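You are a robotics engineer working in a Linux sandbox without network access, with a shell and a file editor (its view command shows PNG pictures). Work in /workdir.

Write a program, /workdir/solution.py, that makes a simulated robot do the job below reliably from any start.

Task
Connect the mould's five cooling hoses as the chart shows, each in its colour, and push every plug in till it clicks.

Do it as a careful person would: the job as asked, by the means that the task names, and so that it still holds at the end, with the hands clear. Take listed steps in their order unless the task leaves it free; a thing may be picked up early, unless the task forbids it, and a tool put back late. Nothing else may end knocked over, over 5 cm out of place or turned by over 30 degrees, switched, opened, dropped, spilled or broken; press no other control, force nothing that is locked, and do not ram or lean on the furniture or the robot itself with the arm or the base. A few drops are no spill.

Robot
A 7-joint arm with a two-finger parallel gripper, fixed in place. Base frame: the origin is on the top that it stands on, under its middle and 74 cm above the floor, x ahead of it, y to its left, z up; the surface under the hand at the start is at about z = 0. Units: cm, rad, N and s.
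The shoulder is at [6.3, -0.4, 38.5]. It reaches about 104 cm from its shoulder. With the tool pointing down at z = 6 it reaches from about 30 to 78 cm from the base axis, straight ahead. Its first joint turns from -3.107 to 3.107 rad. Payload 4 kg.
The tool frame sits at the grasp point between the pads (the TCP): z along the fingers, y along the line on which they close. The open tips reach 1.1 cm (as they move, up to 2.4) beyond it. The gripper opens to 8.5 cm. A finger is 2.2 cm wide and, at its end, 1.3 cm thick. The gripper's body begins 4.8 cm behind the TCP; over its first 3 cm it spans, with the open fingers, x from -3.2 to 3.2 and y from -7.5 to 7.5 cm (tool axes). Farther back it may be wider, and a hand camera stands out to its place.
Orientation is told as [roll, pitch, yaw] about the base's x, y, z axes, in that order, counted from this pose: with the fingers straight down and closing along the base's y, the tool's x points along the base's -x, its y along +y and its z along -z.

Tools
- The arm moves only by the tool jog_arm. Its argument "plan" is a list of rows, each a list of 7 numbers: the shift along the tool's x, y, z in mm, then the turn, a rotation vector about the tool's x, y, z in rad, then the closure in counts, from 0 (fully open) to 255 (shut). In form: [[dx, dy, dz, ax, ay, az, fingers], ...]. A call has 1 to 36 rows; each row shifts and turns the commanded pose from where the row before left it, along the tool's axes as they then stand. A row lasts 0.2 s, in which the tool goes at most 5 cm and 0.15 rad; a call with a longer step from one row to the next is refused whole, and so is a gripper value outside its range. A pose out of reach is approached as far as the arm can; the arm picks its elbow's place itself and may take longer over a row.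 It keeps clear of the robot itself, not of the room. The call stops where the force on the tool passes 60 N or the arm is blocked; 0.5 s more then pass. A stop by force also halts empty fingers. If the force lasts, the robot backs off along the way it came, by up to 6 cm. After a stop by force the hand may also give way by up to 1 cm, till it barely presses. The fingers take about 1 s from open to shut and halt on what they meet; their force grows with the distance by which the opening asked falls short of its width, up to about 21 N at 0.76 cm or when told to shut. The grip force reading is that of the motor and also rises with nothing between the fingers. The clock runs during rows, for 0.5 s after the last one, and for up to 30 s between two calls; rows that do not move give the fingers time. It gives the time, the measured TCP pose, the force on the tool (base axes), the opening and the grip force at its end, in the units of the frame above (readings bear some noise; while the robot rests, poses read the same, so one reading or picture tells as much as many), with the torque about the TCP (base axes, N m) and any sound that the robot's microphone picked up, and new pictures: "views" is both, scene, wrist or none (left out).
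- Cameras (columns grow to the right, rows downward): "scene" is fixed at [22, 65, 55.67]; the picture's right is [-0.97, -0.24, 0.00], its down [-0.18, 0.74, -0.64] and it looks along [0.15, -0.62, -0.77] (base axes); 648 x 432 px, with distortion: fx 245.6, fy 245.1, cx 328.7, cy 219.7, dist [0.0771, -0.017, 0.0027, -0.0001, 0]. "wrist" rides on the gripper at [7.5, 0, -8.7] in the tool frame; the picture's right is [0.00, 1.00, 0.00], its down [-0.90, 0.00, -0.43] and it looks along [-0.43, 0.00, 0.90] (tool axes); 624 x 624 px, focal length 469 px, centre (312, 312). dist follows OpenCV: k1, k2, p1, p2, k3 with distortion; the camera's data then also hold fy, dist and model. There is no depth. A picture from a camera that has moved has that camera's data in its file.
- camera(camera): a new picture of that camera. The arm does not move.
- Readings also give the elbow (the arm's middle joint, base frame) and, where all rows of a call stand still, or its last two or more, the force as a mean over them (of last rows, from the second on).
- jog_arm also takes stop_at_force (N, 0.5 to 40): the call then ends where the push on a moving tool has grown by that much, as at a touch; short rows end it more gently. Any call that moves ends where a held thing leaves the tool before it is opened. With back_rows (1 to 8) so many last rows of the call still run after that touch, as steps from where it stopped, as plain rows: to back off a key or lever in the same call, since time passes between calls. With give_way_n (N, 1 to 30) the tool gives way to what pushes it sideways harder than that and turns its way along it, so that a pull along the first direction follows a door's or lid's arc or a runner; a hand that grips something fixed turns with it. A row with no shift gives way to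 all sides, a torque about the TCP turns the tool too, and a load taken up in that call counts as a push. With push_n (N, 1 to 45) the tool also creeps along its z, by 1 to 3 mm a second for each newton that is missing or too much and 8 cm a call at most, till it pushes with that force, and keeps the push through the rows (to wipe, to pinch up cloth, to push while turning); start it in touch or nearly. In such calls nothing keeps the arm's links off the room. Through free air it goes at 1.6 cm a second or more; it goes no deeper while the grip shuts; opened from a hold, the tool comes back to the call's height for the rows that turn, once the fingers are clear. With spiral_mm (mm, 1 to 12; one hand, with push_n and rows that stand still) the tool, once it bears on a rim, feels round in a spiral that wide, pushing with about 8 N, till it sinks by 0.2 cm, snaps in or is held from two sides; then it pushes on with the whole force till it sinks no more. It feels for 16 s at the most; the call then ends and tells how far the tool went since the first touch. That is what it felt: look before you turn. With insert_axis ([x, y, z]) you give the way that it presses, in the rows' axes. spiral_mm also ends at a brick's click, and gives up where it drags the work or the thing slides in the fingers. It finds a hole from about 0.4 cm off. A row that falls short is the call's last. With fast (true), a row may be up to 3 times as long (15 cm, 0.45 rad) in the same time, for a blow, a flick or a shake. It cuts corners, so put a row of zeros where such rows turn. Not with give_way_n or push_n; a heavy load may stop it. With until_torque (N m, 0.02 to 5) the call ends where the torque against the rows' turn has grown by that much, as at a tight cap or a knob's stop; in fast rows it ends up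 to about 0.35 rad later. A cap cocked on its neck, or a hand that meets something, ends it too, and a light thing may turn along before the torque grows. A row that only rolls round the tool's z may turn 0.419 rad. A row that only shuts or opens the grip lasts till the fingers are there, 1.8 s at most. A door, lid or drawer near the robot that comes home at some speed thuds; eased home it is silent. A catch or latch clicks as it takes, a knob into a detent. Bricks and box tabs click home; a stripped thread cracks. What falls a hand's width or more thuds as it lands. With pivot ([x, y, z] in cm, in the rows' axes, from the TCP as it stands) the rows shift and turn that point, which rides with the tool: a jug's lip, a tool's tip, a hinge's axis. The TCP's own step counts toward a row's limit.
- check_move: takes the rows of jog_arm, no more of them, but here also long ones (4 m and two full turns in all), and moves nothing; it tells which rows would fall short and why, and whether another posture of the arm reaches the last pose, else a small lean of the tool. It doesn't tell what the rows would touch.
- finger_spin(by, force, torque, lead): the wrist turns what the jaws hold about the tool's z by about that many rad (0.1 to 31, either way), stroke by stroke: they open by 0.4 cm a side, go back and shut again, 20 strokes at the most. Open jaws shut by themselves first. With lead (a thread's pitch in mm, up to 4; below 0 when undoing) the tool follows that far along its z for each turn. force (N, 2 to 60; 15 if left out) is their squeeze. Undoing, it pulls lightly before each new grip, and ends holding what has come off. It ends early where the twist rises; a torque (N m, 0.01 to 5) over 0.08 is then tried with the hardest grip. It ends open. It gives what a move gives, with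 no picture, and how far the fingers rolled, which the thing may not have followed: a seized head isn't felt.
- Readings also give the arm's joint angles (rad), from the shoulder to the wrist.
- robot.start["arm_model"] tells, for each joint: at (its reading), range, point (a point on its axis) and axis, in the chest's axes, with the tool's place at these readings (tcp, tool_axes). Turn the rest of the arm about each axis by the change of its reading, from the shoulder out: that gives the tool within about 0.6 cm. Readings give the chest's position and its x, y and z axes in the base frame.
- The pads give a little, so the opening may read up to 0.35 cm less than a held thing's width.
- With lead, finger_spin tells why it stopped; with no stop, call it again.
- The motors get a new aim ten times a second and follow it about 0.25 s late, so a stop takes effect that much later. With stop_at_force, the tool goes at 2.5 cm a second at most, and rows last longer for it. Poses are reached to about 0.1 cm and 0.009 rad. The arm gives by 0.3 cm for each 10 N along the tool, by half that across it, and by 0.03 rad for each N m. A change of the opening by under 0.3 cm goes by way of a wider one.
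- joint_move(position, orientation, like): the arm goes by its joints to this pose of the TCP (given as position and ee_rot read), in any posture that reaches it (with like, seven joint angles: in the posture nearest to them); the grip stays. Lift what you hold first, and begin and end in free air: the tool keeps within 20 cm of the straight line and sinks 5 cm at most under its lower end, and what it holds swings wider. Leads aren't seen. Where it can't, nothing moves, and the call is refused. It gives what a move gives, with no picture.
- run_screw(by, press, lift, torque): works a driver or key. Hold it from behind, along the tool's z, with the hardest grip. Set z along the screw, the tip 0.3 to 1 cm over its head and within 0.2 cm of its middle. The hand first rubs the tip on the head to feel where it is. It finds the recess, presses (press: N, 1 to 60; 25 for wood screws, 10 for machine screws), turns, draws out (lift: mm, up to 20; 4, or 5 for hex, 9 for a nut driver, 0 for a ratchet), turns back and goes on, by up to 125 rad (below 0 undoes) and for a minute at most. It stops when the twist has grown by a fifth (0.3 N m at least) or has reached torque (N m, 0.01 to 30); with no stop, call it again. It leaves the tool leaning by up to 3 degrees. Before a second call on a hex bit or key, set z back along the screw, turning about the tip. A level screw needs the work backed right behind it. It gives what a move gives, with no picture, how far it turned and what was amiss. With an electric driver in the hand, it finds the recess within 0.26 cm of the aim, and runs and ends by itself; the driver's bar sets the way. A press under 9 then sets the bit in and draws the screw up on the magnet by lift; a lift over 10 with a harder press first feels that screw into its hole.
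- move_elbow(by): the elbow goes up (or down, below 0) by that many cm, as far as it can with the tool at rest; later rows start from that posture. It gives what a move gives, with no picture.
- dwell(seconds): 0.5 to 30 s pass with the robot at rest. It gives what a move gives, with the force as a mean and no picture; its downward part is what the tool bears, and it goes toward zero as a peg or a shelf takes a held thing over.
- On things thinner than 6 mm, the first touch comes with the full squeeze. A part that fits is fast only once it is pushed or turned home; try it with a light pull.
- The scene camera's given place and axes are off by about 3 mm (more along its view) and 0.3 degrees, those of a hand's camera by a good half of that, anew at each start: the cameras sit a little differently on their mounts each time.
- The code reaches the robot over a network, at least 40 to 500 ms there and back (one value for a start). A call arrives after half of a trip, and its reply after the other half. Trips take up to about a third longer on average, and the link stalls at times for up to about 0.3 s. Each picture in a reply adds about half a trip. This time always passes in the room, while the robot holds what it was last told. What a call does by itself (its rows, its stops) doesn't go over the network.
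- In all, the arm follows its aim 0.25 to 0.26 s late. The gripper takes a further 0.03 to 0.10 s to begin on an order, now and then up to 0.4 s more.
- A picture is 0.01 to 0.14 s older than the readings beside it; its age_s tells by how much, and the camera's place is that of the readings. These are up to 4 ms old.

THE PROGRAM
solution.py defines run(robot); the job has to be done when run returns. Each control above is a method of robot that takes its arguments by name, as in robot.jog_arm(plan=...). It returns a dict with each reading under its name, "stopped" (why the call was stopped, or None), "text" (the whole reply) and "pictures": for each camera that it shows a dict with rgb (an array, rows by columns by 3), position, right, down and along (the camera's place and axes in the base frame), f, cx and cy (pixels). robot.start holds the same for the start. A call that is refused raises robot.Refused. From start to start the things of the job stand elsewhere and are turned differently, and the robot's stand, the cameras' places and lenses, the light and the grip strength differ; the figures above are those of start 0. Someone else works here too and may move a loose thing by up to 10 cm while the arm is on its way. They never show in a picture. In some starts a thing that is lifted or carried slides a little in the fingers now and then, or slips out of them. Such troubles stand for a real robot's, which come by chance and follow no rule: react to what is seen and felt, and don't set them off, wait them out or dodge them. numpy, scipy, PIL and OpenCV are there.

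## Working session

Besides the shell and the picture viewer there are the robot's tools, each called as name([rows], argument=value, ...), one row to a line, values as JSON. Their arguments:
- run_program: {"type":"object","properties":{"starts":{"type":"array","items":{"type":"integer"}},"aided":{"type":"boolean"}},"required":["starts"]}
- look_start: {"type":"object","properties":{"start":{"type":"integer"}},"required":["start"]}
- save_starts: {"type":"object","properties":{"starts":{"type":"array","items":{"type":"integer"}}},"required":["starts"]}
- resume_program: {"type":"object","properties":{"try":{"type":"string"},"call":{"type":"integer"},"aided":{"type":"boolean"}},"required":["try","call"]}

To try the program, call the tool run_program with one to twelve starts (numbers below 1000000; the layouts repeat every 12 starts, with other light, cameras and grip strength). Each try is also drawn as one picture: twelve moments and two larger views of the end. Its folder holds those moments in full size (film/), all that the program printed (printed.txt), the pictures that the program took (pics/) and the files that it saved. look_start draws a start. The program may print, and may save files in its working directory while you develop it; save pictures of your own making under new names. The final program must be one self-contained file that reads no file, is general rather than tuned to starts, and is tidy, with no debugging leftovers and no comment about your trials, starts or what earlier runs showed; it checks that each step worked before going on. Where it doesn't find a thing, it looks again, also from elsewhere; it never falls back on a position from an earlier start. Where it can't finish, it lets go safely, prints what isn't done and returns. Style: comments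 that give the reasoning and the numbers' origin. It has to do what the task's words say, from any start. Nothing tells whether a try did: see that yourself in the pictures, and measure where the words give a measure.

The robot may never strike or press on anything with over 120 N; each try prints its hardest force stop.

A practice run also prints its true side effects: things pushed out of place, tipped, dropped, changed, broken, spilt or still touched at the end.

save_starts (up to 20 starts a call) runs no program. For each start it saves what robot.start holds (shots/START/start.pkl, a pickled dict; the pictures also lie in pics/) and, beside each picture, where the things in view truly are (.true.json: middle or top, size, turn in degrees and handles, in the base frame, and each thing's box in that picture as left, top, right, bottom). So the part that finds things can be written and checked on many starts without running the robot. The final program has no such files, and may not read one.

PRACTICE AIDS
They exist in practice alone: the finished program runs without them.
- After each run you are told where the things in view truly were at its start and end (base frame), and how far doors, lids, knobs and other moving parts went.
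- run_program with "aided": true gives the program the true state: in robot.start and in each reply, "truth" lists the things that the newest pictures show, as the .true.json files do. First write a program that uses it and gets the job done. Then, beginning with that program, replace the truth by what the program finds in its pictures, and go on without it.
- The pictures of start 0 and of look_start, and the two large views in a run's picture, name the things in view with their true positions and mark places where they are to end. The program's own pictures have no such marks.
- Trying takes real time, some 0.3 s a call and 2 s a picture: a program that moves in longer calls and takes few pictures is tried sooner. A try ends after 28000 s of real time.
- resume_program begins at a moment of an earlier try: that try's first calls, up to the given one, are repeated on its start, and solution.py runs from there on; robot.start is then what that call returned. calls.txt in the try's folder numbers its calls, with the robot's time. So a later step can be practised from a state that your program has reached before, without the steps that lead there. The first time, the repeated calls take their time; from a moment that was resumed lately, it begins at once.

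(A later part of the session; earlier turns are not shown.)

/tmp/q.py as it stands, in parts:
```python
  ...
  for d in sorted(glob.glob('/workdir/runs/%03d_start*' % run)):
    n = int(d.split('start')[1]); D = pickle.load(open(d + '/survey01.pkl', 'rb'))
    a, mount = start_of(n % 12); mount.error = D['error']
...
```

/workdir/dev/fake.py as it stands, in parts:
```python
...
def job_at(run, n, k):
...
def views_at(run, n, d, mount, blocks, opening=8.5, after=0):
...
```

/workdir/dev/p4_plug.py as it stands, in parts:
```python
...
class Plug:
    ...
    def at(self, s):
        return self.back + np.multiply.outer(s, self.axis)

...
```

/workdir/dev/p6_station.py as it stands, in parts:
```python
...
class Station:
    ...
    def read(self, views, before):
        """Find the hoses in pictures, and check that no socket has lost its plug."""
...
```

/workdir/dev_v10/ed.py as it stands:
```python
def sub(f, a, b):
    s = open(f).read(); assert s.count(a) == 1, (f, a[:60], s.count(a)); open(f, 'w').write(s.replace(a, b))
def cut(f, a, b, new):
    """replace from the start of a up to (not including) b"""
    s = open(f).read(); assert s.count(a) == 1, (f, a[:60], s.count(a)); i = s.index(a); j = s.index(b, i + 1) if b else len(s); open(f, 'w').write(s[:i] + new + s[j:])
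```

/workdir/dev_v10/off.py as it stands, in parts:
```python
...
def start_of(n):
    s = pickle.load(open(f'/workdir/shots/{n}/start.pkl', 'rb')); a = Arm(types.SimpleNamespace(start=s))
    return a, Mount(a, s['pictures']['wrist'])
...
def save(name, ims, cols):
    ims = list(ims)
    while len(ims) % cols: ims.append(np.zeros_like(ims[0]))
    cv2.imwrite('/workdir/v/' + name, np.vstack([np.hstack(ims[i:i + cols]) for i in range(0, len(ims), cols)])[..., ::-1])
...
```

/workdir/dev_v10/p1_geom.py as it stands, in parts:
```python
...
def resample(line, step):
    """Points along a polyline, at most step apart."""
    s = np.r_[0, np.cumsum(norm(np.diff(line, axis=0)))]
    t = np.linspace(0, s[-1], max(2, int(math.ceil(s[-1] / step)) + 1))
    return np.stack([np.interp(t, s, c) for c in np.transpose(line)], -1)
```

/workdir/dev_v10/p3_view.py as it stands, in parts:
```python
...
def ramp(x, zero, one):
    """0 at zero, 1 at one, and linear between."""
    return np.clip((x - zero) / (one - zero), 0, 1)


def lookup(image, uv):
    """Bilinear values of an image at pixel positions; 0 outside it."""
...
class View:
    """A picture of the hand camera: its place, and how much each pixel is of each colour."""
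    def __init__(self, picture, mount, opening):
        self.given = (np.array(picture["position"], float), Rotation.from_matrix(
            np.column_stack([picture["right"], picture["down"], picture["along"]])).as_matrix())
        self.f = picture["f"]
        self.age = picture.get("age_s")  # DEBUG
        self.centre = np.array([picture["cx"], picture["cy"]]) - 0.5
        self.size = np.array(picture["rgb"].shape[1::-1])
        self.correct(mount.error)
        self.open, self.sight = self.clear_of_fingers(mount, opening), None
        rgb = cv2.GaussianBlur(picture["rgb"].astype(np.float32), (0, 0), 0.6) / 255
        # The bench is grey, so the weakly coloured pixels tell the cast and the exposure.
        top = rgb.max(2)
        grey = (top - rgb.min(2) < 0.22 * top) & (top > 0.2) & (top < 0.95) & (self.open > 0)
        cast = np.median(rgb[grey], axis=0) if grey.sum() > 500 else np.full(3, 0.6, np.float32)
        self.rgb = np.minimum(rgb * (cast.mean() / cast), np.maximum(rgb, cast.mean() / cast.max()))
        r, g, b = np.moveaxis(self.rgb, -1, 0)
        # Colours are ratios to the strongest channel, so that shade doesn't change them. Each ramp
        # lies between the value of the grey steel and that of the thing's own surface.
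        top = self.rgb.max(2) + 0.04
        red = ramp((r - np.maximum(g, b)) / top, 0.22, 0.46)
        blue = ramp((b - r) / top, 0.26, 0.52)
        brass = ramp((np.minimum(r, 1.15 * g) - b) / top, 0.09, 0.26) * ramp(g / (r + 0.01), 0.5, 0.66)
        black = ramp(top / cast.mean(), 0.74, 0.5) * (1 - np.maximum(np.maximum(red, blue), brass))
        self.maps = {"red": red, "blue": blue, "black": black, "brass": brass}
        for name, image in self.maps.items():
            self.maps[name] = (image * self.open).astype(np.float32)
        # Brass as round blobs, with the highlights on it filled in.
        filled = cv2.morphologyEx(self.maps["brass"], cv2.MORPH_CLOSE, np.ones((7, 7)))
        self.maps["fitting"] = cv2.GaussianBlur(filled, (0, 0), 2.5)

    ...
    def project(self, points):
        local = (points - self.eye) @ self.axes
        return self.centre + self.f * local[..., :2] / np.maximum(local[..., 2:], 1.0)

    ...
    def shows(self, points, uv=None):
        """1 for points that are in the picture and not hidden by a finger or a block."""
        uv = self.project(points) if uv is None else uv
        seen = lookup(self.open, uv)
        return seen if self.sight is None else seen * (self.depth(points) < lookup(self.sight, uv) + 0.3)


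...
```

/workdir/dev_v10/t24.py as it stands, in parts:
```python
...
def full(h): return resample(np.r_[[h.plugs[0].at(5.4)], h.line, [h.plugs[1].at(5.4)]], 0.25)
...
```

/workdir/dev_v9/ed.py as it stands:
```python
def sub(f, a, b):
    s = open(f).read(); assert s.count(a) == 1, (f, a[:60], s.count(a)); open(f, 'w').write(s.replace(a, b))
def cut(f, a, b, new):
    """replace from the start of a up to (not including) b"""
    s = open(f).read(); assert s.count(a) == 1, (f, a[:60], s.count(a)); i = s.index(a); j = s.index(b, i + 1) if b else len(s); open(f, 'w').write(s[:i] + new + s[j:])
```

```bash
cd /workdir; export OMP_NUM_THREADS=1; sed -i "s|    n = int(d.split('start')\[1\]); D = |    if not os.path.exists(d + '/survey01.pkl'): continue\n    n = int(d.split('start')[1]); D = |" /tmp/q.py; time python3 /tmp/q.py; ls runs/045_start120/pics | head -5; ls shots | wc -l
```

```text
51 price 0.22 old 0.58 p25 0.50 p50 0.58 clip 0.01 hose/old [0.42 0.47 0.5  0.48] hose/p50 [0.42 0.47 0.5  0.48] map [1.   1.   0.96 0.97]
140 price 0.21 old 0.62 p25 0.53 p50 0.63 clip 0.03 hose/old [0.48 0.48 0.43 0.42] hose/p50 [0.47 0.47 0.43 0.42] map [0.94 0.91 1.   0.97]
104 price 0.26 old 0.63 p25 0.55 p50 0.64 clip 0.03 hose/old [0.51 0.53 0.45 0.52] hose/p50 [0.51 0.52 0.45 0.52] map [0.92 0.86 1.   0.91]
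139 price 0.29 old 0.65 p25 0.55 p50 0.65 clip 0.03 hose/old [0.64 0.52 0.52 0.58] hose/p50 [0.64 0.51 0.51 0.58] map [0.43 0.86 0.88 0.66]
70 price 0.22 old 0.65 p25 0.55 p50 0.65 clip 0.03 hose/old [0.6  0.52 0.53 0.6 ] hose/p50 [0.6  0.51 0.52 0.6 ] map [0.57 0.9  0.88 0.6 ]
62 price 0.24 old 0.65 p25 0.58 p50 0.65 clip 0.04 hose/old [0.58 0.53 0.5  0.48] hose/p50 [0.58 0.53 0.5  0.48] map [0.68 0.84 0.91 0.92]
68 price 0.21 old 0.65 p25 0.56 p50 0.65 clip 0.02 hose/old [0.53 0.5  0.47 0.5 ] hose/p50 [0.53 0.5  0.47 0.5 ] map [0.84 0.92 0.97 0.89]
57 price 0.25 old 0.66 p25 0.59 p50 0.67 clip 0.07 hose/old [0.49 0.55 0.48 0.53] hose/p50 [0.49 0.52 0.48 0.53] map [0.97 0.77 0.98 0.85]
61 price 0.23 old 0.70 p25 0.57 p50 0.70 clip 0.00 hose/old [0.54 0.51 0.48 0.5 ] hose/p50 [0.54 0.51 0.48 0.5 ] map [0.77 0.9  0.97 0.92]
67 price 0.29 old 0.71 p25 0.60 p50 0.71 clip 0.02 hose/old [0.58 0.52 0.51 0.53] hose/p50 [0.58 0.52 0.5  0.53] map [0.63 0.86 0.91 0.81]
101 price 0.24 old 0.71 p25 0.60 p50 0.72 clip 0.03 hose/old [0.46 0.49 0.49 0.39] hose/p50 [0.46 0.49 0.48 0.39] map [0.98 0.94 0.96 1.  ]
98 price 0.19 old 0.72 p25 0.65 p50 0.72 clip 0.05 hose/old [0.5  0.52 0.53 0.58] hose/p50 [0.5  0.51 0.52 0.58] map [0.88 0.85 0.82 0.63]
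106 price 0.22 old 0.73 p25 0.66 p50 0.74 clip 0.10 hose/old [0.55 0.61 0.56 0.62] hose/p50 [0.55 0.59 0.55 0.6 ] map [0.78 0.53 0.73 0.5 ]
49 price 0.39 old 0.70 p25 0.64 p50 0.76 clip 0.20 hose/old [0.64 0.65 0.51 0.56] hose/p50 [0.61 0.51 0.5  0.55] map [0.41 0.37 0.92 0.75]
102 price 0.23 old 0.76 p25 0.63 p50 0.77 clip 0.07 hose/old [0.58 0.51 0.55 0.58] hose/p50 [0.58 0.51 0.55 0.57] map [0.67 0.91 0.76 0.65]
64 price 0.22 old 0.75 p25 0.64 p50 0.77 clip 0.10 hose/old [0.57 0.55 0.5  0.58] hose/p50 [0.57 0.52 0.5  0.56] map [0.7  0.79 0.95 0.67]
97 price 0.21 old 0.75 p25 0.65 p50 0.77 clip 0.08 hose/old [0.6  0.5  0.52 0.53] hose/p50 [0.55 0.49 0.51 0.53] map [0.58 0.99 0.93 0.88]
103 price 0.30 old 0.77 p25 0.67 p50 0.78 clip 0.07 hose/old [0.59 0.53 0.5  0.53] hose/p50 [0.59 0.52 0.49 0.53] map [0.6  0.86 0.96 0.83]
142 price 0.19 old 0.74 p25 0.69 p50 0.79 clip 0.27 hose/old [0.68 0.65 0.48 0.65] hose/p50 [0.61 0.6  0.47 0.62] map [0.25 0.37 0.92 0.37]
50 price 0.22 old 0.79 p25 0.71 p50 0.80 clip 0.10 hose/old [0.58 0.55 0.52 0.57] hose/p50 [0.57 0.54 0.51 0.56] map [0.68 0.77 0.86 0.69]
69 price 0.25 old 0.75 p25 0.73 p50 0.82 clip 0.37 hose/old [0.5  0.6  0.55 0.55] hose/p50 [0.46 0.53 0.48 0.54] map [0.95 0.6  0.78 0.77]
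63 price 0.22 old 0.79 p25 0.74 p50 0.83 clip 0.20 hose/old [0.5  0.59 0.47 0.46] hose/p50 [0.49 0.51 0.47 0.45] map [0.83 0.61 0.97 0.93]
54 price 0.29 old 0.79 p25 0.73 p50 0.88 clip 0.36 hose/old [0.61 0.6  0.54 0.57] hose/p50 [0.57 0.46 0.51 0.53] map [0.55 0.6  0.82 0.7 ]
133 price 0.53 old 0.74 p25 0.81 p50 0.98 clip 0.61 hose/old [0.69 0.73 0.65 0.65] hose/p50 [0.51 0.51 0.5  0.53] map [0.24 0.03 0.38 0.38]
000_scene.json
000_scene.png
000_wrist.json
000_wrist.png
004_wrist.json
36
real	2m9.942s
user	1m58.318s
sys	0m6.715s
```

```bash
cd /workdir; export OMP_NUM_THREADS=1; cat > /tmp/r.py <<'EOF'
import glob, cv2, numpy as np, re
np.set_printoptions(precision=2, suppress=True)
F = {}
for f in glob.glob('/workdir/runs/*_start*/pics/000_wrist.png') + glob.glob('/workdir/shots/*/pics/000_wrist.png'):
    F[int(re.search(r'(?:start|shots/)(\d+)/', f).group(1))] = f
rows = []
for n, f in F.items():
    raw = cv2.imread(f)[..., ::-1].astype(np.float32) / 255
    rgb = cv2.GaussianBlur(raw, (0, 0), .6)[:340]; top = rgb.max(2); weak = (top - rgb.min(2) < .22 * top) & (top > .2)
    c = np.median(rgb[weak & (top < .95)], 0); g = raw[:340].mean(2); hp = g - cv2.GaussianBlur(g, (0, 0), 1.5)
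    rows.append([n, *np.percentile(rgb.mean(2)[weak], [25, 50]), np.mean(top[weak] > .95), c[0] / c[1], c[2] / c[1], 100 * np.median(np.abs(hp)), np.percentile(np.abs(hp), 99.5) / np.median(g)])
R = np.array(rows); print(len(R), 'starts')
for name, k in (('p25', 1), ('p50', 2), ('clip', 3), ('r/g', 4), ('b/g', 5), ('grain', 6), ('sharp', 7)):
    x = R[:, k].copy()
    if k in (1, 7):
        for L in range(12): m = R[:, 0] % 12 == L; x[m] /= np.median(x[m])
    o = np.argsort(x); print(name, 'low', ' '.join('%d:%.2f' % (R[i, 0], x[i]) for i in o[:5]), '| med %.2f | high' % np.median(x), ' '.join('%d:%.2f' % (R[i, 0], x[i]) for i in o[-6:]))
EOF
python3 /tmp/r.py
```

```text
155 starts
p25 low 61:0.61 9:0.65 4:0.69 64:0.71 5011:0.74 | med 1.00 | high 38:1.26 79:1.27 142:1.27 140:1.28 80:1.34 56:1.56
p50 low 9:0.47 61:0.49 5018:0.50 113:0.51 5009:0.51 | med 0.70 | high 28:0.85 78:0.85 87:0.85 141:0.86 52:0.86 56:0.90
clip low 107:0.00 74:0.00 89:0.00 90:0.00 23:0.00 | med 0.03 | high 25:0.26 111:0.27 87:0.30 142:0.32 126:0.35 56:0.38
r/g low 142:0.87 0:0.91 127:0.91 82:0.91 131:0.92 | med 0.98 | high 125:1.05 33:1.06 90:1.07 5010:1.07 108:1.08 49:1.11
b/g low 65:0.88 49:0.91 125:0.92 5010:0.94 136:0.94 | med 1.01 | high 128:1.08 142:1.09 82:1.09 69:1.11 5011:1.11 5007:1.11
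grain low 59:0.19 70:0.19 8:0.19 51:0.19 62:0.20 | med 0.26 | high 5007:0.34 128:0.35 5012:0.35 63:0.36 42:0.37 100:0.40
sharp low 8:0.22 80:0.23 59:0.25 70:0.25 95:0.28 | med 1.00 | high 33:2.03 115:2.31 61:2.43 113:2.51 5018:2.59 5007:3.39
```

```bash
cd /workdir; export OMP_NUM_THREADS=1; cat > /tmp/r2.py <<'EOF'
import glob, cv2, numpy as np, re, os
rows = []
for d in sorted(glob.glob('/workdir/runs/0[34]*_start*')):
    fs = sorted(glob.glob(d + '/pics/*wrist.png'), key=lambda f: int(os.path.basename(f).split('_')[0]))
    if len(fs) < 12: continue
    r = []
    for f in fs[:8]:
        rgb = cv2.imread(f)[:340:2, ::2].astype(np.float32) / 255; top = rgb.max(2); weak = (top - rgb.min(2) < .22 * top) & (top > .2)
        r.append([*np.percentile(rgb.mean(2)[weak], [25, 50]), np.mean(top[weak] > .95)])
    r = np.array(r); rows.append([int(d.split('start')[1]), r[0, 1], *r[1:].mean(0), r[1:, 1].max()])
R = np.array(rows); R = R[np.argsort(R[:, 3])]
print(len(R), 'start, first p50, p25, p50, clip, max p50')
for r in np.r_[R[:6], R[-12:]]: print(int(r[0]), 'L%d' % (r[0] % 12), r[1:].round(2))
EOF
python3 /tmp/r2.py; python3 - <<'EOF'
import cv2, numpy as np
ims = [cv2.resize(cv2.imread(f), (400, 400), interpolation=cv2.INTER_AREA) for f in ['/workdir/runs/047_start133/pics/000_wrist.png', '/workdir/runs/045_start121/pics/000_wrist.png', '/workdir/runs/036_start61/pics/000_wrist.png']]
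cv2.imwrite('/workdir/v/a.png', np.hstack(ims))
EOF
```

```text
126 start, first p50, p25, p50, clip, max p50
116 L8 [0.55 0.48 0.56 0.   0.6 ]
115 L7 [0.55 0.5  0.57 0.   0.63]
36 L0 [0.65 0.54 0.61 0.   0.76]
92 L8 [0.54 0.53 0.61 0.   0.69]
23 L11 [0.62 0.57 0.62 0.   0.73]
129 L9 [0.73 0.54 0.62 0.03 0.69]
85 L1 [0.73 0.68 0.8  0.21 0.92]
38 L2 [0.8  0.73 0.8  0.08 0.91]
94 L10 [0.83 0.73 0.8  0.13 0.91]
87 L3 [0.85 0.73 0.81 0.21 0.94]
84 L0 [0.76 0.69 0.81 0.15 0.92]
63 L3 [0.79 0.73 0.81 0.17 0.98]
42 L6 [0.76 0.65 0.81 0.19 0.9 ]
49 L1 [0.66 0.71 0.83 0.42 0.91]
50 L2 [0.74 0.78 0.85 0.23 0.98]
123 L3 [0.73 0.78 0.88 0.35 0.99]
54 L6 [0.68 0.74 0.88 0.4  1.  ]
133 L1 [0.75 0.77 0.94 0.56 1.  ]
```

View /workdir/v/a.png

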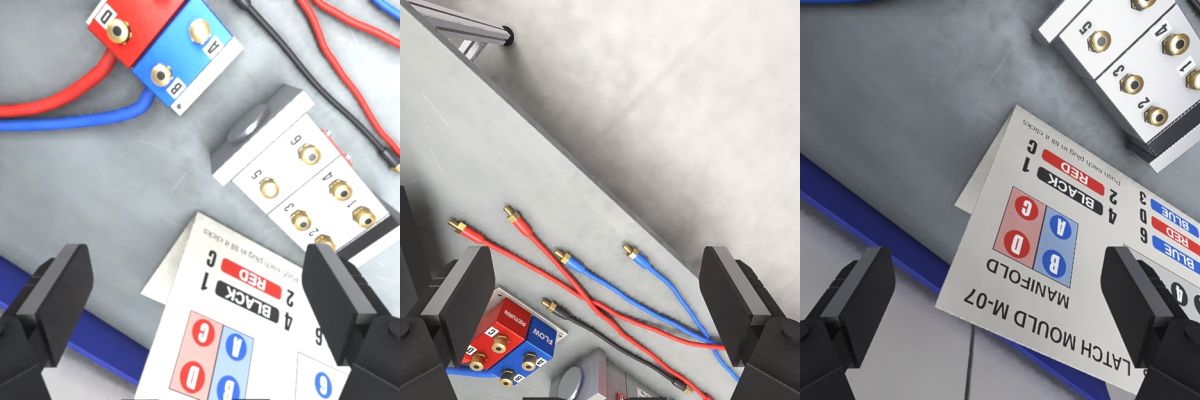

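```bash
cd /workdir; export OMP_NUM_THREADS=1; cat > /tmp/e.py <<'EOF'
from ed import *
sub('p3_view.py', '''        grey = (top - rgb.min(2) < 0.22 * top) & (top > 0.2) & (top < 0.95) & (self.open > 0)
        cast = np.median(rgb[grey], axis=0) if grey.sum() > 500 else np.full(3, 0.6, np.float32)
''', '''        grey = (top - rgb.min(2) < 0.22 * top) & (top > 0.2) & (self.open > 0)
        unclipped = rgb[grey & (top < 0.95)]
        cast = np.median(unclipped, axis=0) if len(unclipped) > 500 else np.full(3, 0.6, np.float32)
        # Their median is the bench's brightness. Where that is clipped, it is 1.2 times the lower quartile.
        lower, level = np.percentile(rgb[grey].mean(1), [25, 50]) if grey.sum() > 500 else (0.5, 0.6)
        level = max(level, 1.2 * lower) if level > 0.95 else level
''')
sub('p3_view.py', "ramp(top / cast.mean(), 0.74, 0.5)", "ramp(top / level, 0.74, 0.5)")
EOF
(cd dev; PYTHONPATH=. python3 /tmp/e.py); grep -n "cast\|\.rgb" dev/p*.py | grep -v "^dev/p3_view.py:[23]" ; cat > /tmp/s.py <<'EOF'
exec(open('/workdir/dev/fake.py').read())
import sys
log = lambda *a: None
_load = loadpic
for a in sys.argv[1:]:
    run, n, k, gain = a.split(','); run, n, k, gain = int(run), int(n), int(k), float(gain)
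    def loadpic(f):
        d = _load(f); d['rgb'] = np.clip(d['rgb'] * gain, 0, 255).astype(np.uint8); return d
    job = job_at(run, n, k); st = job.station; old = st.hoses
    st.read(views_at(run, n, job.d, st.mount, st.blocks.boxes), [])
    f = lambda H: ' '.join('%s%.2f(%s)' % (h.colour[0] if h.colour != 'black' else 'k', h.price, ','.join('%.1f' % p.score for p in h.plugs if not p.socket)) for h in H if h.seated < 2)
    print(a, 'was', f(old), '| now', f(st.hoses), flush=True)
EOF
time python3 /tmp/s.py 47,133,{1,16,19},1 47,133,{1,19},1.12 47,133,{1,19},1.25 35,54,1,1 35,49,1,1 47,142,1,1 36,69,1,1 35,51,1,0.75 35,51,1,0.6
```

```text
dev/p2_arm.py:21:        R, shift = np.broadcast_to(np.eye(3), q.shape[:-1] + (3, 3)), 0.0
dev/p2_arm.py:57:        q = np.broadcast_to(q, (len(p), 7))
dev/p2_arm.py:203:        t, starts = np.linspace(0, 1, knots)[:, None], np.broadcast_to(starts, goals.shape)
dev/p3_view.py:40:        r, g, b = np.moveaxis(self.rgb, -1, 0)
dev/p3_view.py:43:        top = self.rgb.max(2) + 0.04
dev/p3_view.py:191:    inside, outside = (lookup(view.rgb[..., 0], view.project(centres + r * rim)) for r in (0.25, 0.62))
dev/p3_view.py:199:        spokes = lookup(view.rgb[..., 0], view.project(middle + radii[:, None, None] * rim))
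dev/p4_plug.py:70:            inside, outside = lookup(view.rgb, np.stack([uv - normal / length, uv + normal / length]))
47,133,1,1 was r0.16(0.9,0.9) r0.17(0.7,0.9) b0.35(0.7,0.5) b0.30(0.7,0.6) k0.53(0.6,0.7) | now r0.18(0.9,0.9) r0.18(0.7,0.9) b0.32(0.7,0.6) b0.35(0.5,0.7) k0.24(0.8,0.7)
47,133,16,1 was k0.59(0.6,0.5) | now k0.25(0.5,0.8)
47,133,19,1 was  | now k0.22(0.8,0.7)
47,133,1,1.12 was r0.16(0.9,0.9) r0.17(0.7,0.9) b0.35(0.7,0.5) b0.30(0.7,0.6) k0.53(0.6,0.7) | now r0.25(0.8,0.6) r0.22(0.8,0.8) b0.45(0.6,0.5) b0.46(0.6,0.6) k0.26(0.7,0.7)
47,133,19,1.12 was  | now k0.26(0.7,0.6)
47,133,1,1.25 was r0.16(0.9,0.9) r0.17(0.7,0.9) b0.35(0.7,0.5) b0.30(0.7,0.6) k0.53(0.6,0.7) | now r0.35(0.7,0.7) r0.35(0.5,0.7) k0.28(0.7,0.6)
47,133,19,1.25 was  | now k0.30(0.7,0.6)
35,54,1,1 was r0.15(0.9,0.9) r0.18(0.9,0.8) b0.21(0.8,0.8) b0.22(0.7,0.8) k0.29(0.8,0.6) | now r0.15(0.9,0.9) r0.18(0.9,0.8) b0.22(0.8,0.7) b0.21(0.8,0.8) k0.23(0.7,0.8)
35,49,1,1 was r0.13(0.9,0.9) r0.17(0.8,0.9) b0.25(0.8,0.6) b0.26(0.8,0.7) k0.39(0.7,0.6) | now r0.16(0.9,0.8) r0.14(0.9,0.9) b0.27(0.8,0.6) b0.25(0.8,0.7) k0.24(0.7,0.6)
47,142,1,1 was r0.14(0.9,0.8) r0.37(0.9,0.0) b0.22(0.8,0.7) b0.18(0.8,0.8) k0.19(0.7,0.8) | now r0.38(0.9,0.0) r0.14(0.8,0.9) b0.17(0.9,0.8) b0.22(0.8,0.7) k0.21(0.8,0.7)
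36,69,1,1 was r0.15(0.9,0.9) r0.40(0.8,0.0) b0.16(0.8,0.9) b0.19(0.8,0.8) k0.25(0.7,0.8) | now r0.13(0.9,0.9) r0.38(0.8,0.0) b0.15(0.8,0.9) b0.20(0.8,0.8) k0.25(0.7,0.8)
35,51,1,0.75 was r0.13(0.9,0.9) r0.17(0.9,0.7) b0.13(0.9,0.9) b0.22(0.9,0.9) k0.22(0.8,0.8) | now r0.13(0.9,0.9) r0.18(0.9,0.7) b0.14(0.9,0.9) b0.23(0.9,0.9) k0.21(0.8,0.8)
35,51,1,0.6 was r0.13(0.9,0.9) r0.17(0.9,0.7) b0.13(0.9,0.9) b0.22(0.9,0.9) k0.22(0.8,0.8) | now r0.13(0.9,0.9) r0.18(0.9,0.7) b0.14(0.9,0.9) b0.23(0.9,0.9) k0.21(0.8,0.8)
real	2m30.815s
user	2m25.400s
sys	0m5.397s
```

```bash
cd /workdir; export OMP_NUM_THREADS=1; cat > /tmp/t.py <<'EOF'
exec(open('/workdir/dev/fake.py').read())
for run, n in ((47, 133), (35, 54), (35, 49), (47, 142), (35, 51), (41, 101)):
    job = job_at(run, n, 1); st = job.station; views = views_at(run, n, job.d, st.mount, st.blocks.boxes)[:4]
    for c in ('blue', 'red'):
        line = np.concatenate([resample(h.line, .5) for h in st.hoses if h.colour == c]); out = []
        for v in views:
            raw = loadpic(v.file)['rgb'].astype(np.float32) / 255; ok = v.shows(line) > .9
            out.append('%s %.2f' % (np.median(lookup(raw, v.project(line[ok])), 0), np.mean(v.at(c, line[ok]))))
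        print(n, c, *out)
job = job_at(47, 133, 1); st = job.station; views = views_at(47, 133, job.d, st.mount, st.blocks.boxes)[:4]
ims = [cv2.resize(loadpic(v.file)['rgb'], (400, 400), interpolation=cv2.INTER_AREA) for v in views]
ims += [cv2.resize(np.uint8(np.clip(np.dstack([v.maps['brass'] + v.maps['red'], v.maps['brass'] + .6 * v.maps['black'], v.maps['blue']]), 0, 1) * 255), (400, 400), interpolation=cv2.INTER_AREA) for v in views]
save('a.png', ims, 4)
EOF
python3 /tmp/t.py
```

```text
133 blue [0.54 0.82 1.  ] 0.59 [0.5  0.75 1.  ] 0.73 [0.49 0.72 1.  ] 0.75 [0.52 0.79 1.  ] 0.66
133 red [1.   0.58 0.55] 0.77 [1.   0.53 0.51] 0.93 [1.   0.49 0.47] 0.98 [1.   0.53 0.5 ] 0.92
54 blue [0.5  0.74 1.  ] 0.79 [0.52 0.77 1.  ] 0.69 [0.46 0.67 0.99] 0.88 [0.53 0.78 1.  ] 0.74
54 red [1.   0.49 0.47] 0.96 [0.99 0.53 0.51] 0.90 [0.99 0.47 0.44] 0.98 [1.   0.54 0.51] 0.87
49 blue [0.44 0.59 0.91] 0.89 [0.48 0.63 0.95] 0.97 [0.41 0.53 0.82] 0.92 [0.45 0.59 0.88] 0.90
49 red [0.99 0.4  0.34] 1.00 [1.   0.44 0.37] 0.99 [0.98 0.36 0.3 ] 1.00 [0.99 0.4  0.34] 0.99
142 blue [0.46 0.78 1.  ] 0.65 [0.4  0.69 0.99] 0.83 [0.34 0.58 0.98] 0.97 [0.4  0.68 1.  ] 0.86
142 red [1.   0.54 0.54] 0.94 [0.97 0.47 0.47] 0.97 [0.86 0.37 0.37] 1.00 [0.96 0.49 0.49] 0.98
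51 blue [0.28 0.43 0.82] 0.93 [0.31 0.47 0.85] 0.89 [0.28 0.41 0.76] 0.85 [0.22 0.35 0.66] 0.90
51 red [0.86 0.3  0.29] 1.00 [0.86 0.3  0.29] 1.00 [0.83 0.31 0.3 ] 1.00 [0.76 0.27 0.26] 1.00
101 blue [0.4  0.6  0.97] 0.89 [0.39 0.58 0.93] 0.91 [0.38 0.54 0.91] 0.89 [0.36 0.52 0.89] 0.92
101 red [0.96 0.37 0.34] 1.00 [0.94 0.38 0.35] 0.96 [0.92 0.35 0.33] 0.96 [0.92 0.36 0.33] 1.00
```

View /workdir/v/a.png

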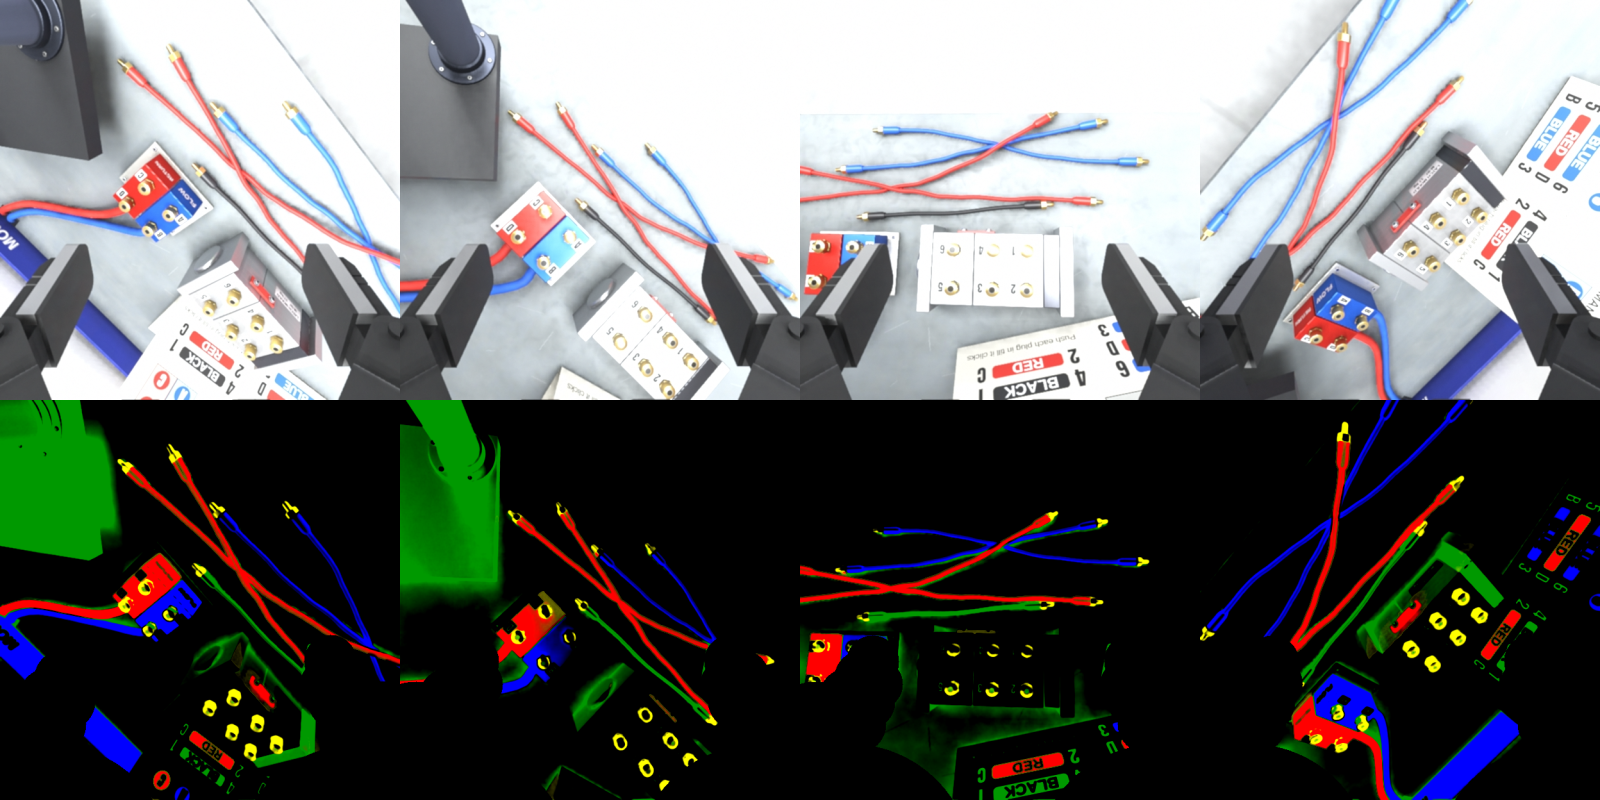

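```bash
cd /workdir; export OMP_NUM_THREADS=1; cat > /tmp/e.py <<'EOF'
from ed import *
sub('p3_view.py', '''        blue = ramp((b - r) / top, 0.26, 0.52)
''', '''        # Where blue is clipped, green tells it: on a blue hose it exceeds red by 0.4 as much at most.
        blue = ramp(np.maximum(b - r, (rgb[..., 2] > 0.97) * (g - r) / 0.4) / top, 0.26, 0.52)
''')
EOF
(cd dev; PYTHONPATH=. python3 /tmp/e.py); time python3 /tmp/s.py 47,133,{1,14},1 47,133,1,1.12 47,133,{1,14},1.25 35,54,1,1 35,49,1,1 47,142,1,{1,1.25} 36,69,1,{1,1.25}; python3 - <<'EOF'
exec(open('/workdir/dev/fake.py').read())
v = View(loadpic('/workdir/runs/047_start133/pics/000_wrist'), start_of(1)[1], 8.5); print({k: m.dtype for k, m in v.maps.items()})
EOF
```

```text
47,133,1,1 was r0.16(0.9,0.9) r0.17(0.7,0.9) b0.35(0.7,0.5) b0.30(0.7,0.6) k0.53(0.6,0.7) | now r0.18(0.9,0.9) r0.18(0.7,0.9) b0.30(0.7,0.6) b0.27(0.7,0.7) k0.24(0.8,0.7)
47,133,14,1 was b0.20(0.8) | now b0.18(0.9) k0.39(0.6,0.3)
47,133,1,1.12 was r0.16(0.9,0.9) r0.17(0.7,0.9) b0.35(0.7,0.5) b0.30(0.7,0.6) k0.53(0.6,0.7) | now r0.25(0.8,0.6) r0.22(0.8,0.8) b0.27(0.7,0.7) b0.30(0.6,0.7) k0.26(0.7,0.7)
47,133,1,1.25 was r0.16(0.9,0.9) r0.17(0.7,0.9) b0.35(0.7,0.5) b0.30(0.7,0.6) k0.53(0.6,0.7) | now r0.36(0.7,0.7) r0.35(0.5,0.7) b0.29(0.7,0.7) b0.34(0.6,0.7) k0.28(0.7,0.6)
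47,133,14,1.25 was b0.20(0.8) | now b0.19(0.9) k0.48(0.6,0.0)
35,54,1,1 was r0.15(0.9,0.9) r0.18(0.9,0.8) b0.21(0.8,0.8) b0.22(0.7,0.8) k0.29(0.8,0.6) | now r0.15(0.9,0.9) r0.18(0.9,0.8) b0.20(0.8,0.9) b0.18(0.8,0.9) k0.23(0.7,0.8)
35,49,1,1 was r0.13(0.9,0.9) r0.17(0.8,0.9) b0.25(0.8,0.6) b0.26(0.8,0.7) k0.39(0.7,0.6) | now r0.16(0.9,0.8) r0.14(0.9,0.9) b0.26(0.8,0.6) b0.26(0.8,0.7) k0.24(0.7,0.6)
47,142,1,1 was r0.14(0.9,0.8) r0.37(0.9,0.0) b0.22(0.8,0.7) b0.18(0.8,0.8) k0.19(0.7,0.8) | now r0.38(0.9,0.0) r0.14(0.8,0.9) b0.15(0.9,0.9) b0.19(0.8,0.7) k0.21(0.8,0.7)
47,142,1,1.25 was r0.14(0.9,0.8) r0.37(0.9,0.0) b0.22(0.8,0.7) b0.18(0.8,0.8) k0.19(0.7,0.8) | now r0.17(0.8,0.8) r0.40(0.8,0.0) b0.14(0.8,0.9) b0.20(0.8,0.7) k0.21(0.7,0.7)
36,69,1,1 was r0.15(0.9,0.9) r0.40(0.8,0.0) b0.16(0.8,0.9) b0.19(0.8,0.8) k0.25(0.7,0.8) | now r0.13(0.9,0.9) r0.38(0.8,0.0) b0.14(0.9,0.9) b0.18(0.8,0.8) k0.25(0.7,0.8)
36,69,1,1.25 was r0.15(0.9,0.9) r0.40(0.8,0.0) b0.16(0.8,0.9) b0.19(0.8,0.8) k0.25(0.7,0.8) | now r0.15(0.8,0.8) r0.40(0.8,0.0) b0.14(0.9,0.9) b0.19(0.8,0.8) k0.26(0.7,0.8)
{'red': dtype('float32'), 'blue': dtype('float32'), 'black': dtype('float32'), 'brass': dtype('float32'), 'fitting': dtype('float32')}
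real	2m11.432s
user	2m7.460s
sys	0m4.093s
```

```bash
cd /workdir; f() { grep -v "^  at grip\|^  open\|^  leave\|^  scene\|^  prove\|^  side\|^    red.*top [23][0-9]$\|^    blue.*top [23][0-9]$" runs/047_start$1/log.txt; }; f 138 | grep -B16 -A8 "^TROUBLE" | cut -c1-170; echo ======; f 139 | grep -B1 -A1 STOPPED | cut -c1-250; echo =====; f 135 | grep -A10 "CONNECT black . 4" | cut -c1-170; echo ====;  f 141 | tail -42 | cut -c1-170
```

```text
  held score 0.73 moved [-0.03  0.11  0.09] [ 0.  0. -0.] 
  push 9 [-5.08  4.6  13.58]  False
  poke [-0.02 -0.1  -0.84]
  push 20 [-5.07  4.59 12.99] snap True
  pull [-0.   -0.1  -1.43]  stopped in row 5: the force on the tool changed by as much as was asked; the commanded pose now lies on the row's line, as far along as the to
  push 25 [-5.07  4.58 12.99]  True
survey 13 4 views t 1310 cpu 160
    black 0.36 1 4 top 25
CONNECT blue 1 A price 1.9 risk 0.6 lean 35
  close score 0.88 moved [ 0.08 -0.07 -0.05] [-0.01 -0.    0.02] 
  held score 0.78 moved [ 0.12  0.08 -0.02] [ 0.05 -0.01 -0.08] 
  push 9 [-22.24   4.98  10.89]  True
  poke [-0.19  0.1  -0.76]
  push 20 [-22.26   4.92  10.38] snap True
HEARD pop at 1358.0
  pull [-0.08  0.09  2.02] pop None
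TROUBLE the plug isn't locked in socket A
survey 14 4 views t 1403 cpu 169
    black 0.37 1 4 top 25
  shift blue price 0.7 0.7 up 0.0 = 0.9 turn 15 rise 5 [-31.04  11.76   3.58] -> [-27.92  17.97   3.68]
SHIFT blue
survey 15 4 views t 1480 cpu 178
    black 0.37 1 4 top 25
CONNECT blue 1 A price 1.6 risk 0.3 lean 45
  close score 0.91 moved [ 0.04 -0.03  0.04] [-0.02 -0.    0.02] 
======
STOPPED stopped in row 2: the arm was blocked (arm near the robot's body); the commanded pose is now the measured one at 0.9
sighting 0.41 [ 0.64 36.09  3.07]
=====
CONNECT black 1 4 price 0.3 risk 0.0 lean 45
  close score 0.94 moved [0.18 0.05 0.02] [-0.02 -0.    0.02] 
  held score 0.51 moved [-0.09  0.03  0.13] [-0.   -0.02 -0.  ] 
  push 9 [ 0.54  4.66 13.66]  False
  poke [ 0.07 -0.05 -0.76]
  push 20 [ 0.54  4.65 12.47]  True
  push 32 [ 0.51  4.67 12.43] snap True
  pull [ 0.05 -0.07 -1.97]  stopped in row 5: the force on the tool changed by as much as was asked; the commanded pose now lies on the row's line, as far along as the to
  push 25 [ 0.53  4.67 12.43]  False
survey 13 4 views t 1166 cpu 170
    blue 0.17 [6 7 1] 0.80 [-41   9   1] 0.88 top 1
====
  shift black price 0.7 2.0 up 0.0 = 1.3 turn 9 rise 5 [-12.32   9.47   2.72] -> [-23.6   17.55   3.02]
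SHIFT black
TROUBLE the hose is caught
survey 11 4 views t 911 cpu 130
    black 0.32 [15  6  1] 0.71 [-15  10   1] 0.70 top 1
CONNECT black 1 1 price 6.8 risk 4.2 lean 0
  close score 0.82 moved [0.07 0.04 0.01] [-0.    0.    0.01] 
  held score 0.45 moved [-0.07  0.11 -0.21] [-0.01 -0.03 -0.11] 
  push 9 [ 4.59  4.39 13.71]  True
  poke [0.06 0.18 0.1 ]
  push 9 [ 4.55  4.62 13.7 ]  True
  poke [0.21 0.35 0.1 ]
  push 9 [ 4.42  4.59 13.73]  True
  poke [0.09 0.45 0.12]
  push 9 [ 4.76  4.03 12.99]  True
  poke [-0.08 -0.19 -0.62]
  push 20 [ 4.72  4.05 12.79]  True
  push 32 [ 4.72  4.12 12.29] snap True
  pull [-0.08 -0.19 -1.27]  stopped in row 5: the force on the tool changed by as much as was asked; the commanded pose now lies on the row's line, as far along as the to
  push 25 [ 4.69  4.15 12.22]  False
survey 12 4 views t 1053 cpu 138
    black 0.76 shown 0.12 1 [-17   2  24] 0.00 top 24
survey 13 6 views t 1067 cpu 143
    black 0.44 1 [15  5  1] 0.64 top 17
survey 14 8 views t 1079 cpu 149
    black 0.85 shown 0.12 1 [29 -2 21] 0.00 top 24
TROUBLE no plug can be reached
survey 15 4 views t 1105 cpu 156
    black 0.46 shown 0.88 1 [15  5  1] 0.73 top 16
survey 16 6 views t 1131 cpu 163
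    black 0.80 shown 0.12 1 [28  2 13] 0.00 top 19
survey 17 8 views t 1146 cpu 170
    black 0.87 shown 0.06 1 [ 0 21 25] 0.00 top 24
TROUBLE no plug can be reached
survey 18 7 views t 1185 cpu 179
    black 0.48 1 [15  5  1] 0.73 top 17
survey 19 9 views t 1208 cpu 187
    black 0.51 1 [15  5  1] 0.67 top 17
survey 20 11 views t 1221 cpu 193
    black 0.80 shown 0.06 1 [-4 -9 16] 0.00 top 25
GIVING UP no plug can be reached
END ['1', '2', '3', '5', '6', 'A', 'B', 'C', 'D'] cpu 194
```

```bash
cd /workdir; cat dev/p5*.py; grep -n "def finger_balls" -A16 dev/p2_arm.py; grep -n "def line" -A32 dev/p2_arm.py; python3 - <<'EOF'
import glob, re, numpy as np
rows = []
for f in glob.glob('/workdir/runs/04[17]_start*/log.txt'):
    cur = None
    for l in open(f):
        if l.startswith('CONNECT'): w = l.split(); cur = dict(n=f.split('start')[1].split('/')[0], s=w[3], lean=w[-1], P=[])
        if l.startswith('  push') and cur: cur['P'].append((int(l.split()[1]), float(l.split(']')[0].split()[-1]), 'snap' in l, l.split()[-1]))
        if l.startswith('  poke') and cur: cur['poke'] = float(l.split(']')[0].split()[-1])
        if l.startswith('  pull') and cur: cur['tip'] = float(l.split(']')[0].split()[-1]); rows.append(cur)
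t = np.array([r['tip'] for r in rows]); print(len(t), np.percentile(t, [0, 1, 5, 25, 50, 75, 95, 99]))
for r in sorted(rows, key=lambda r: r['tip'])[:8]: print(r['n'], r['s'], r['lean'], r['poke'], r['tip'], r['P'][-3:])
print([(r['n'], r['s'], r['tip']) for r in rows if any(p[0] == 32 for p in r['P'])])
print('last push stopped', np.mean([r['P'][-1][3] == 'True' for r in rows if r['P'][-1][0] == 25]))
EOF
```

```text
# ---------------------------------------------------------------- ways to hold

# The pads are 2.2 cm wide and end 2.35 cm beyond the TCP when nearly shut. On a leaning
# hand this corner of them is the one that reaches down round a plug.
PAD_CORNER = np.array([-1.1, 0.0, 2.35])
READY = 2.3  # the opening on the way in: 0.4 cm to spare on each side of a sleeve
PLUG_GRIP, HOSE_GRIP = 2 * SLEEVE_RADIUS, 2 * HOSE_RADIUS
LEANS = np.radians([45, 35, 55, 25, 12, 0])  # of the fingers towards the tip, from square on
ROLLS = np.radians(np.r_[0:360:15, -6, 6])  # round the plug, from straight above


def holds(room, points, axes, leans, rolls, deepest):
    """Tool poses that put the pads on a round thing at one of the points, clear of what it lies on.

    Gives the poses, and for each its point's index, its lean and how far the pads reach
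    past the thing's axis."""
    index, lean, roll = (grid.ravel() for grid in np.meshgrid(np.arange(len(points)), leans, rolls))
    axis, cos, sin = axes[index], np.cos(lean)[:, None], np.sin(lean)[:, None]
    below = across(-UP + [1e-3, 0, 0], axis)
    inward = below * np.cos(roll)[:, None] + np.cross(axis, below) * np.sin(roll)[:, None]
    x, z = axis * cos - inward * sin, axis * sin + inward * cos
    R = np.stack([x, np.cross(z, x), z], -1)
    # The pads' other corner may lead by 1.5 cm at most, or it would land on the socket, and
    # where they touch the plug by 0.85 cm, or they would bear on its hex.
    touching = np.minimum(2.2 * cos, 0.75 * cos / np.maximum(sin, 1e-3))
    p = points[index] + axis * np.minimum(0, np.minimum(1.5 - 2.2 * cos, 0.85 - touching)) - R @ PAD_CORNER
    corners = np.array([(x, y * (READY / 2 + 1.3), PAD_CORNER[2]) for x in (-1.1, 1.1) for y in (-1, 1)])
    corners, steep = place(corners, p, R), np.maximum(-inward[:, 2], 1e-3)
    # The pads stop 0.13 cm short of what is below, since poses are reached to 0.1 cm.
    depth = np.minimum(deepest, (corners[..., 2].min(1) - 0.13) / steep)
    depth += np.minimum(0, room.distance(corners + (inward * depth[:, None])[:, None]).min(1) - 0.13) / steep
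    fits = depth > 0.2
    return (p + inward * depth[:, None])[fits], R[fits], index[fits], lean[fits], depth[fits]


def crowding(room, p, R, grace=0.0):
    """A price for what is near the hand as it comes in along its fingers; infinite if it can't.

    grace is taken off the gaps that are needed."""
    fingers = finger_balls(READY)
    between = np.array([(x, y, z, 0.5) for x in (-0.5, 0.5) for y in (-0.6, 0.6) for z in (0.7, 1.7)])
    balls = np.r_[between, fingers, HAND_BALLS]
    pads = balls[:, 3] < 0.7
    centres = place(balls, p[:, None] - np.array([[0.0], [1.2], [3.0], [7.0]]) * R[:, None, :, 2], R[:, None])
    # The pads are placed to a millimetre or two, and are meant to come down to the bench.
    hard = np.minimum(room.distance(centres) + 0.45 * pads, centres[..., 2] + 0.9 * pads)
    hard = (hard - balls[:, 3]).min((1, 2))
    soft = room.hose_gap(centres, balls[:, 3]).min(1)
    # The hand may brush a hose aside, but the pads mustn't land on one or take it in.
    pinched, brushed = soft[:, pads].min(1), soft[:, ~pads].min(1)
    price = 2 * np.maximum(0, 1.2 - hard) + 4 * np.maximum(0, 0.4 - pinched) + np.maximum(0, 0.8 - brushed)
    return np.where((hard + grace > 0.3) & (pinched + grace > -0.15) & (brushed + grace > -2.0), price, np.inf)


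def plug_holds(room, plug, leans=LEANS, rolls=ROLLS, grace=0.0):
    """The clear holds on a plug's sleeve that let it be stood in a socket, the best first."""
    p, R, _, lean, depth = holds(room, plug.at(2.2)[None], plug.axis[None], leans, rolls, 0.7)
    # At 45 degrees the hand clears the bench when taking the plug and the block when seating it.
    price = crowding(room, p, R, grace) + 5 * np.maximum(0, 0.6 - depth) + 2 * np.abs(lean - LEANS[0])
    order = [i for i in np.argsort(price) if price[i] < np.inf and depth[i] + grace > 0.35]
    return p[order], R[order], price[order], lean[order]


def centred(held):
    """A plug in the tool's frame, brought into the plane between the pads as they do."""
    return Plug(held.colour, held.back * [1, 0, 1], held.axis * [1, 0, 1])


def stood_up(held, headings):
    """The tool's axes that point a held plug down, the fingers towards each of the headings."""
    inward = across(UP, held.axis)
    own = np.column_stack([held.axis, inward, np.cross(held.axis, inward)])
    flat = heading(headings)
    return np.stack([0 * flat - UP, flat, np.cross(-UP, flat)], -1) @ own.T
88:def finger_balls(opening):
89-    """Balls (x, y, z, radius in tool axes) that fill the two fingers, 2.2 cm wide and 1.3 cm
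90-    thick, and their links, which span 15 cm when open."""
91-    y, z = opening / 2, tip_reach(opening)
92-    one = [(x, y + 0.6, z - back, 0.6) for x in (-0.55, 0.55) for back in (0.55, 1.5, 2.5)]
93-    one += [(0, y + 1.2, z - 3.6, 1.35), (0, y + 2.0, z - 5.0, 1.35), (0, y + 0.8, z - 5.2, 1.9),
94-            (0, y / 2 + 4.1, z / 2 - 6.1, 1.2), (0, 5.7, -7.1, 1.2), (0, y / 2 + 1.0, -5.5, 2.1)]
95-    one = np.array(one)
96-    return np.r_[one, one * [1, -1, 1, 1]]
97-
98-
99-# The rest of the hand: palm, body, plug box, camera and its arm, wrist module, wrist.
100-HAND_BALLS = np.array([
101-    (0, -1.8, -8.5, 3.0), (0, 1.8, -8.5, 3.0), (0, 0, -11.5, 4.0), (-4.4, 0, -9.6, 2.1),
102-    (-4.4, 0, -12, 2.1), (8.1, 0, -9.9, 2.1), (5.3, 0, -11.3, 1.3), (5.3, -3, -14.7, 2.2),
103-    (5.3, 0, -14.7, 2.2), (5.3, 3, -14.7, 2.2), (0, 0, -15.5, 4.3), (0, 0, -20, 4.5),
104-    (0, 0, -25, 5.0), (0, 0, -31, 6.0)])
321:    def line(self, p, R=None, step=2.0, rest=0, **options):
322-        """Straight to a pose, step cm a row, then stand still for some rows."""
323-        self.jog(self.rows_to(p, self.R if R is None else R, step) + self.still(rest), **options)
324-
325-    def nudge(self, shift, **options):
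326-        """Make up for what a move fell short by."""
327-        self.line(self.p + shift, rest=1, **options)
328-
329-    def draw(self, p, R=None):
330-        """Move a held hose by feel. It weighs under 1 N, so 15 N mean that it is caught."""
331-        self.line(p, R, step=1.0, stop_at_force=15)
332-        if self.stopped:
333-            raise (Caught("the hose is caught") if "force" in self.stopped else self.halt())
334-
335-    def halt(self):
336-        """The exception for a call that was stopped."""
337-        return Stuck(f"the arm stopped: {self.stopped.split(';')[0]}")
338-
339-    def fingers(self, opening):
340-        """Open or shut to a width; the 255 counts span 8.55 cm."""
341-        self.closure = int(round(np.clip(255 * (1 - opening / 8.55), 0, 255)))
342-        self.jog(self.still(1))
343-
344-    # Long moves, planned in joint space and run by joint_move.
345-
346-    def go(self, q):
347-        p, R = self.kin.forward(q)[:2]
348-        angles = Rotation.from_matrix(R @ FINGERS_DOWN).as_euler("xyz")
349-        self.read(self.robot.joint_move(position=p.tolist(), orientation=angles.tolist(), like=q.tolist()))
350-
351-    def follow(self, path, by_feel=False):
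352-        """Run a path in as few joint moves as keep within 1.5 cm of it.
353-
236 [-2.12   -2.0195 -1.7575 -1.5    -1.46   -1.42   -1.3575 -1.277 ]
98 A 25 -0.85 -2.12 [(9, 10.97, False, 'False'), (20, 9.68, True, 'True'), (10, 9.68, False, 'True')]
106 A 45 -0.82 -2.12 [(9, 11.24, False, 'False'), (20, 9.93, True, 'True'), (10, 9.93, False, 'True')]
97 3 25 -0.71 -2.03 [(9, 13.54, False, 'False'), (20, 12.16, True, 'False'), (10, 12.21, False, 'True')]
98 2 35 -0.79 -2.0 [(20, 13.06, False, 'True'), (32, 12.06, True, 'False'), (10, 12.1, False, 'True')]
134 1 55 -0.79 -2.0 [(9, 14.28, False, 'False'), (20, 13.05, True, 'False'), (25, 13.04, False, 'False')]
136 6 45 -0.79 -2.0 [(9, 13.67, False, 'False'), (20, 12.46, True, 'True'), (25, 12.46, False, 'True')]
135 4 45 -0.76 -1.97 [(20, 12.47, False, 'True'), (32, 12.43, True, 'True'), (25, 12.43, False, 'False')]
104 B 45 -0.8 -1.95 [(9, 11.18, False, 'False'), (20, 10.01, True, 'True'), (10, 10.02, False, 'True')]
[('107', 'D', -1.44), ('98', '2', -2.0), ('141', '1', -1.27), ('135', '4', -1.97), ('97', 'B', -1.55)]
last push stopped 0.7863247863247863
```

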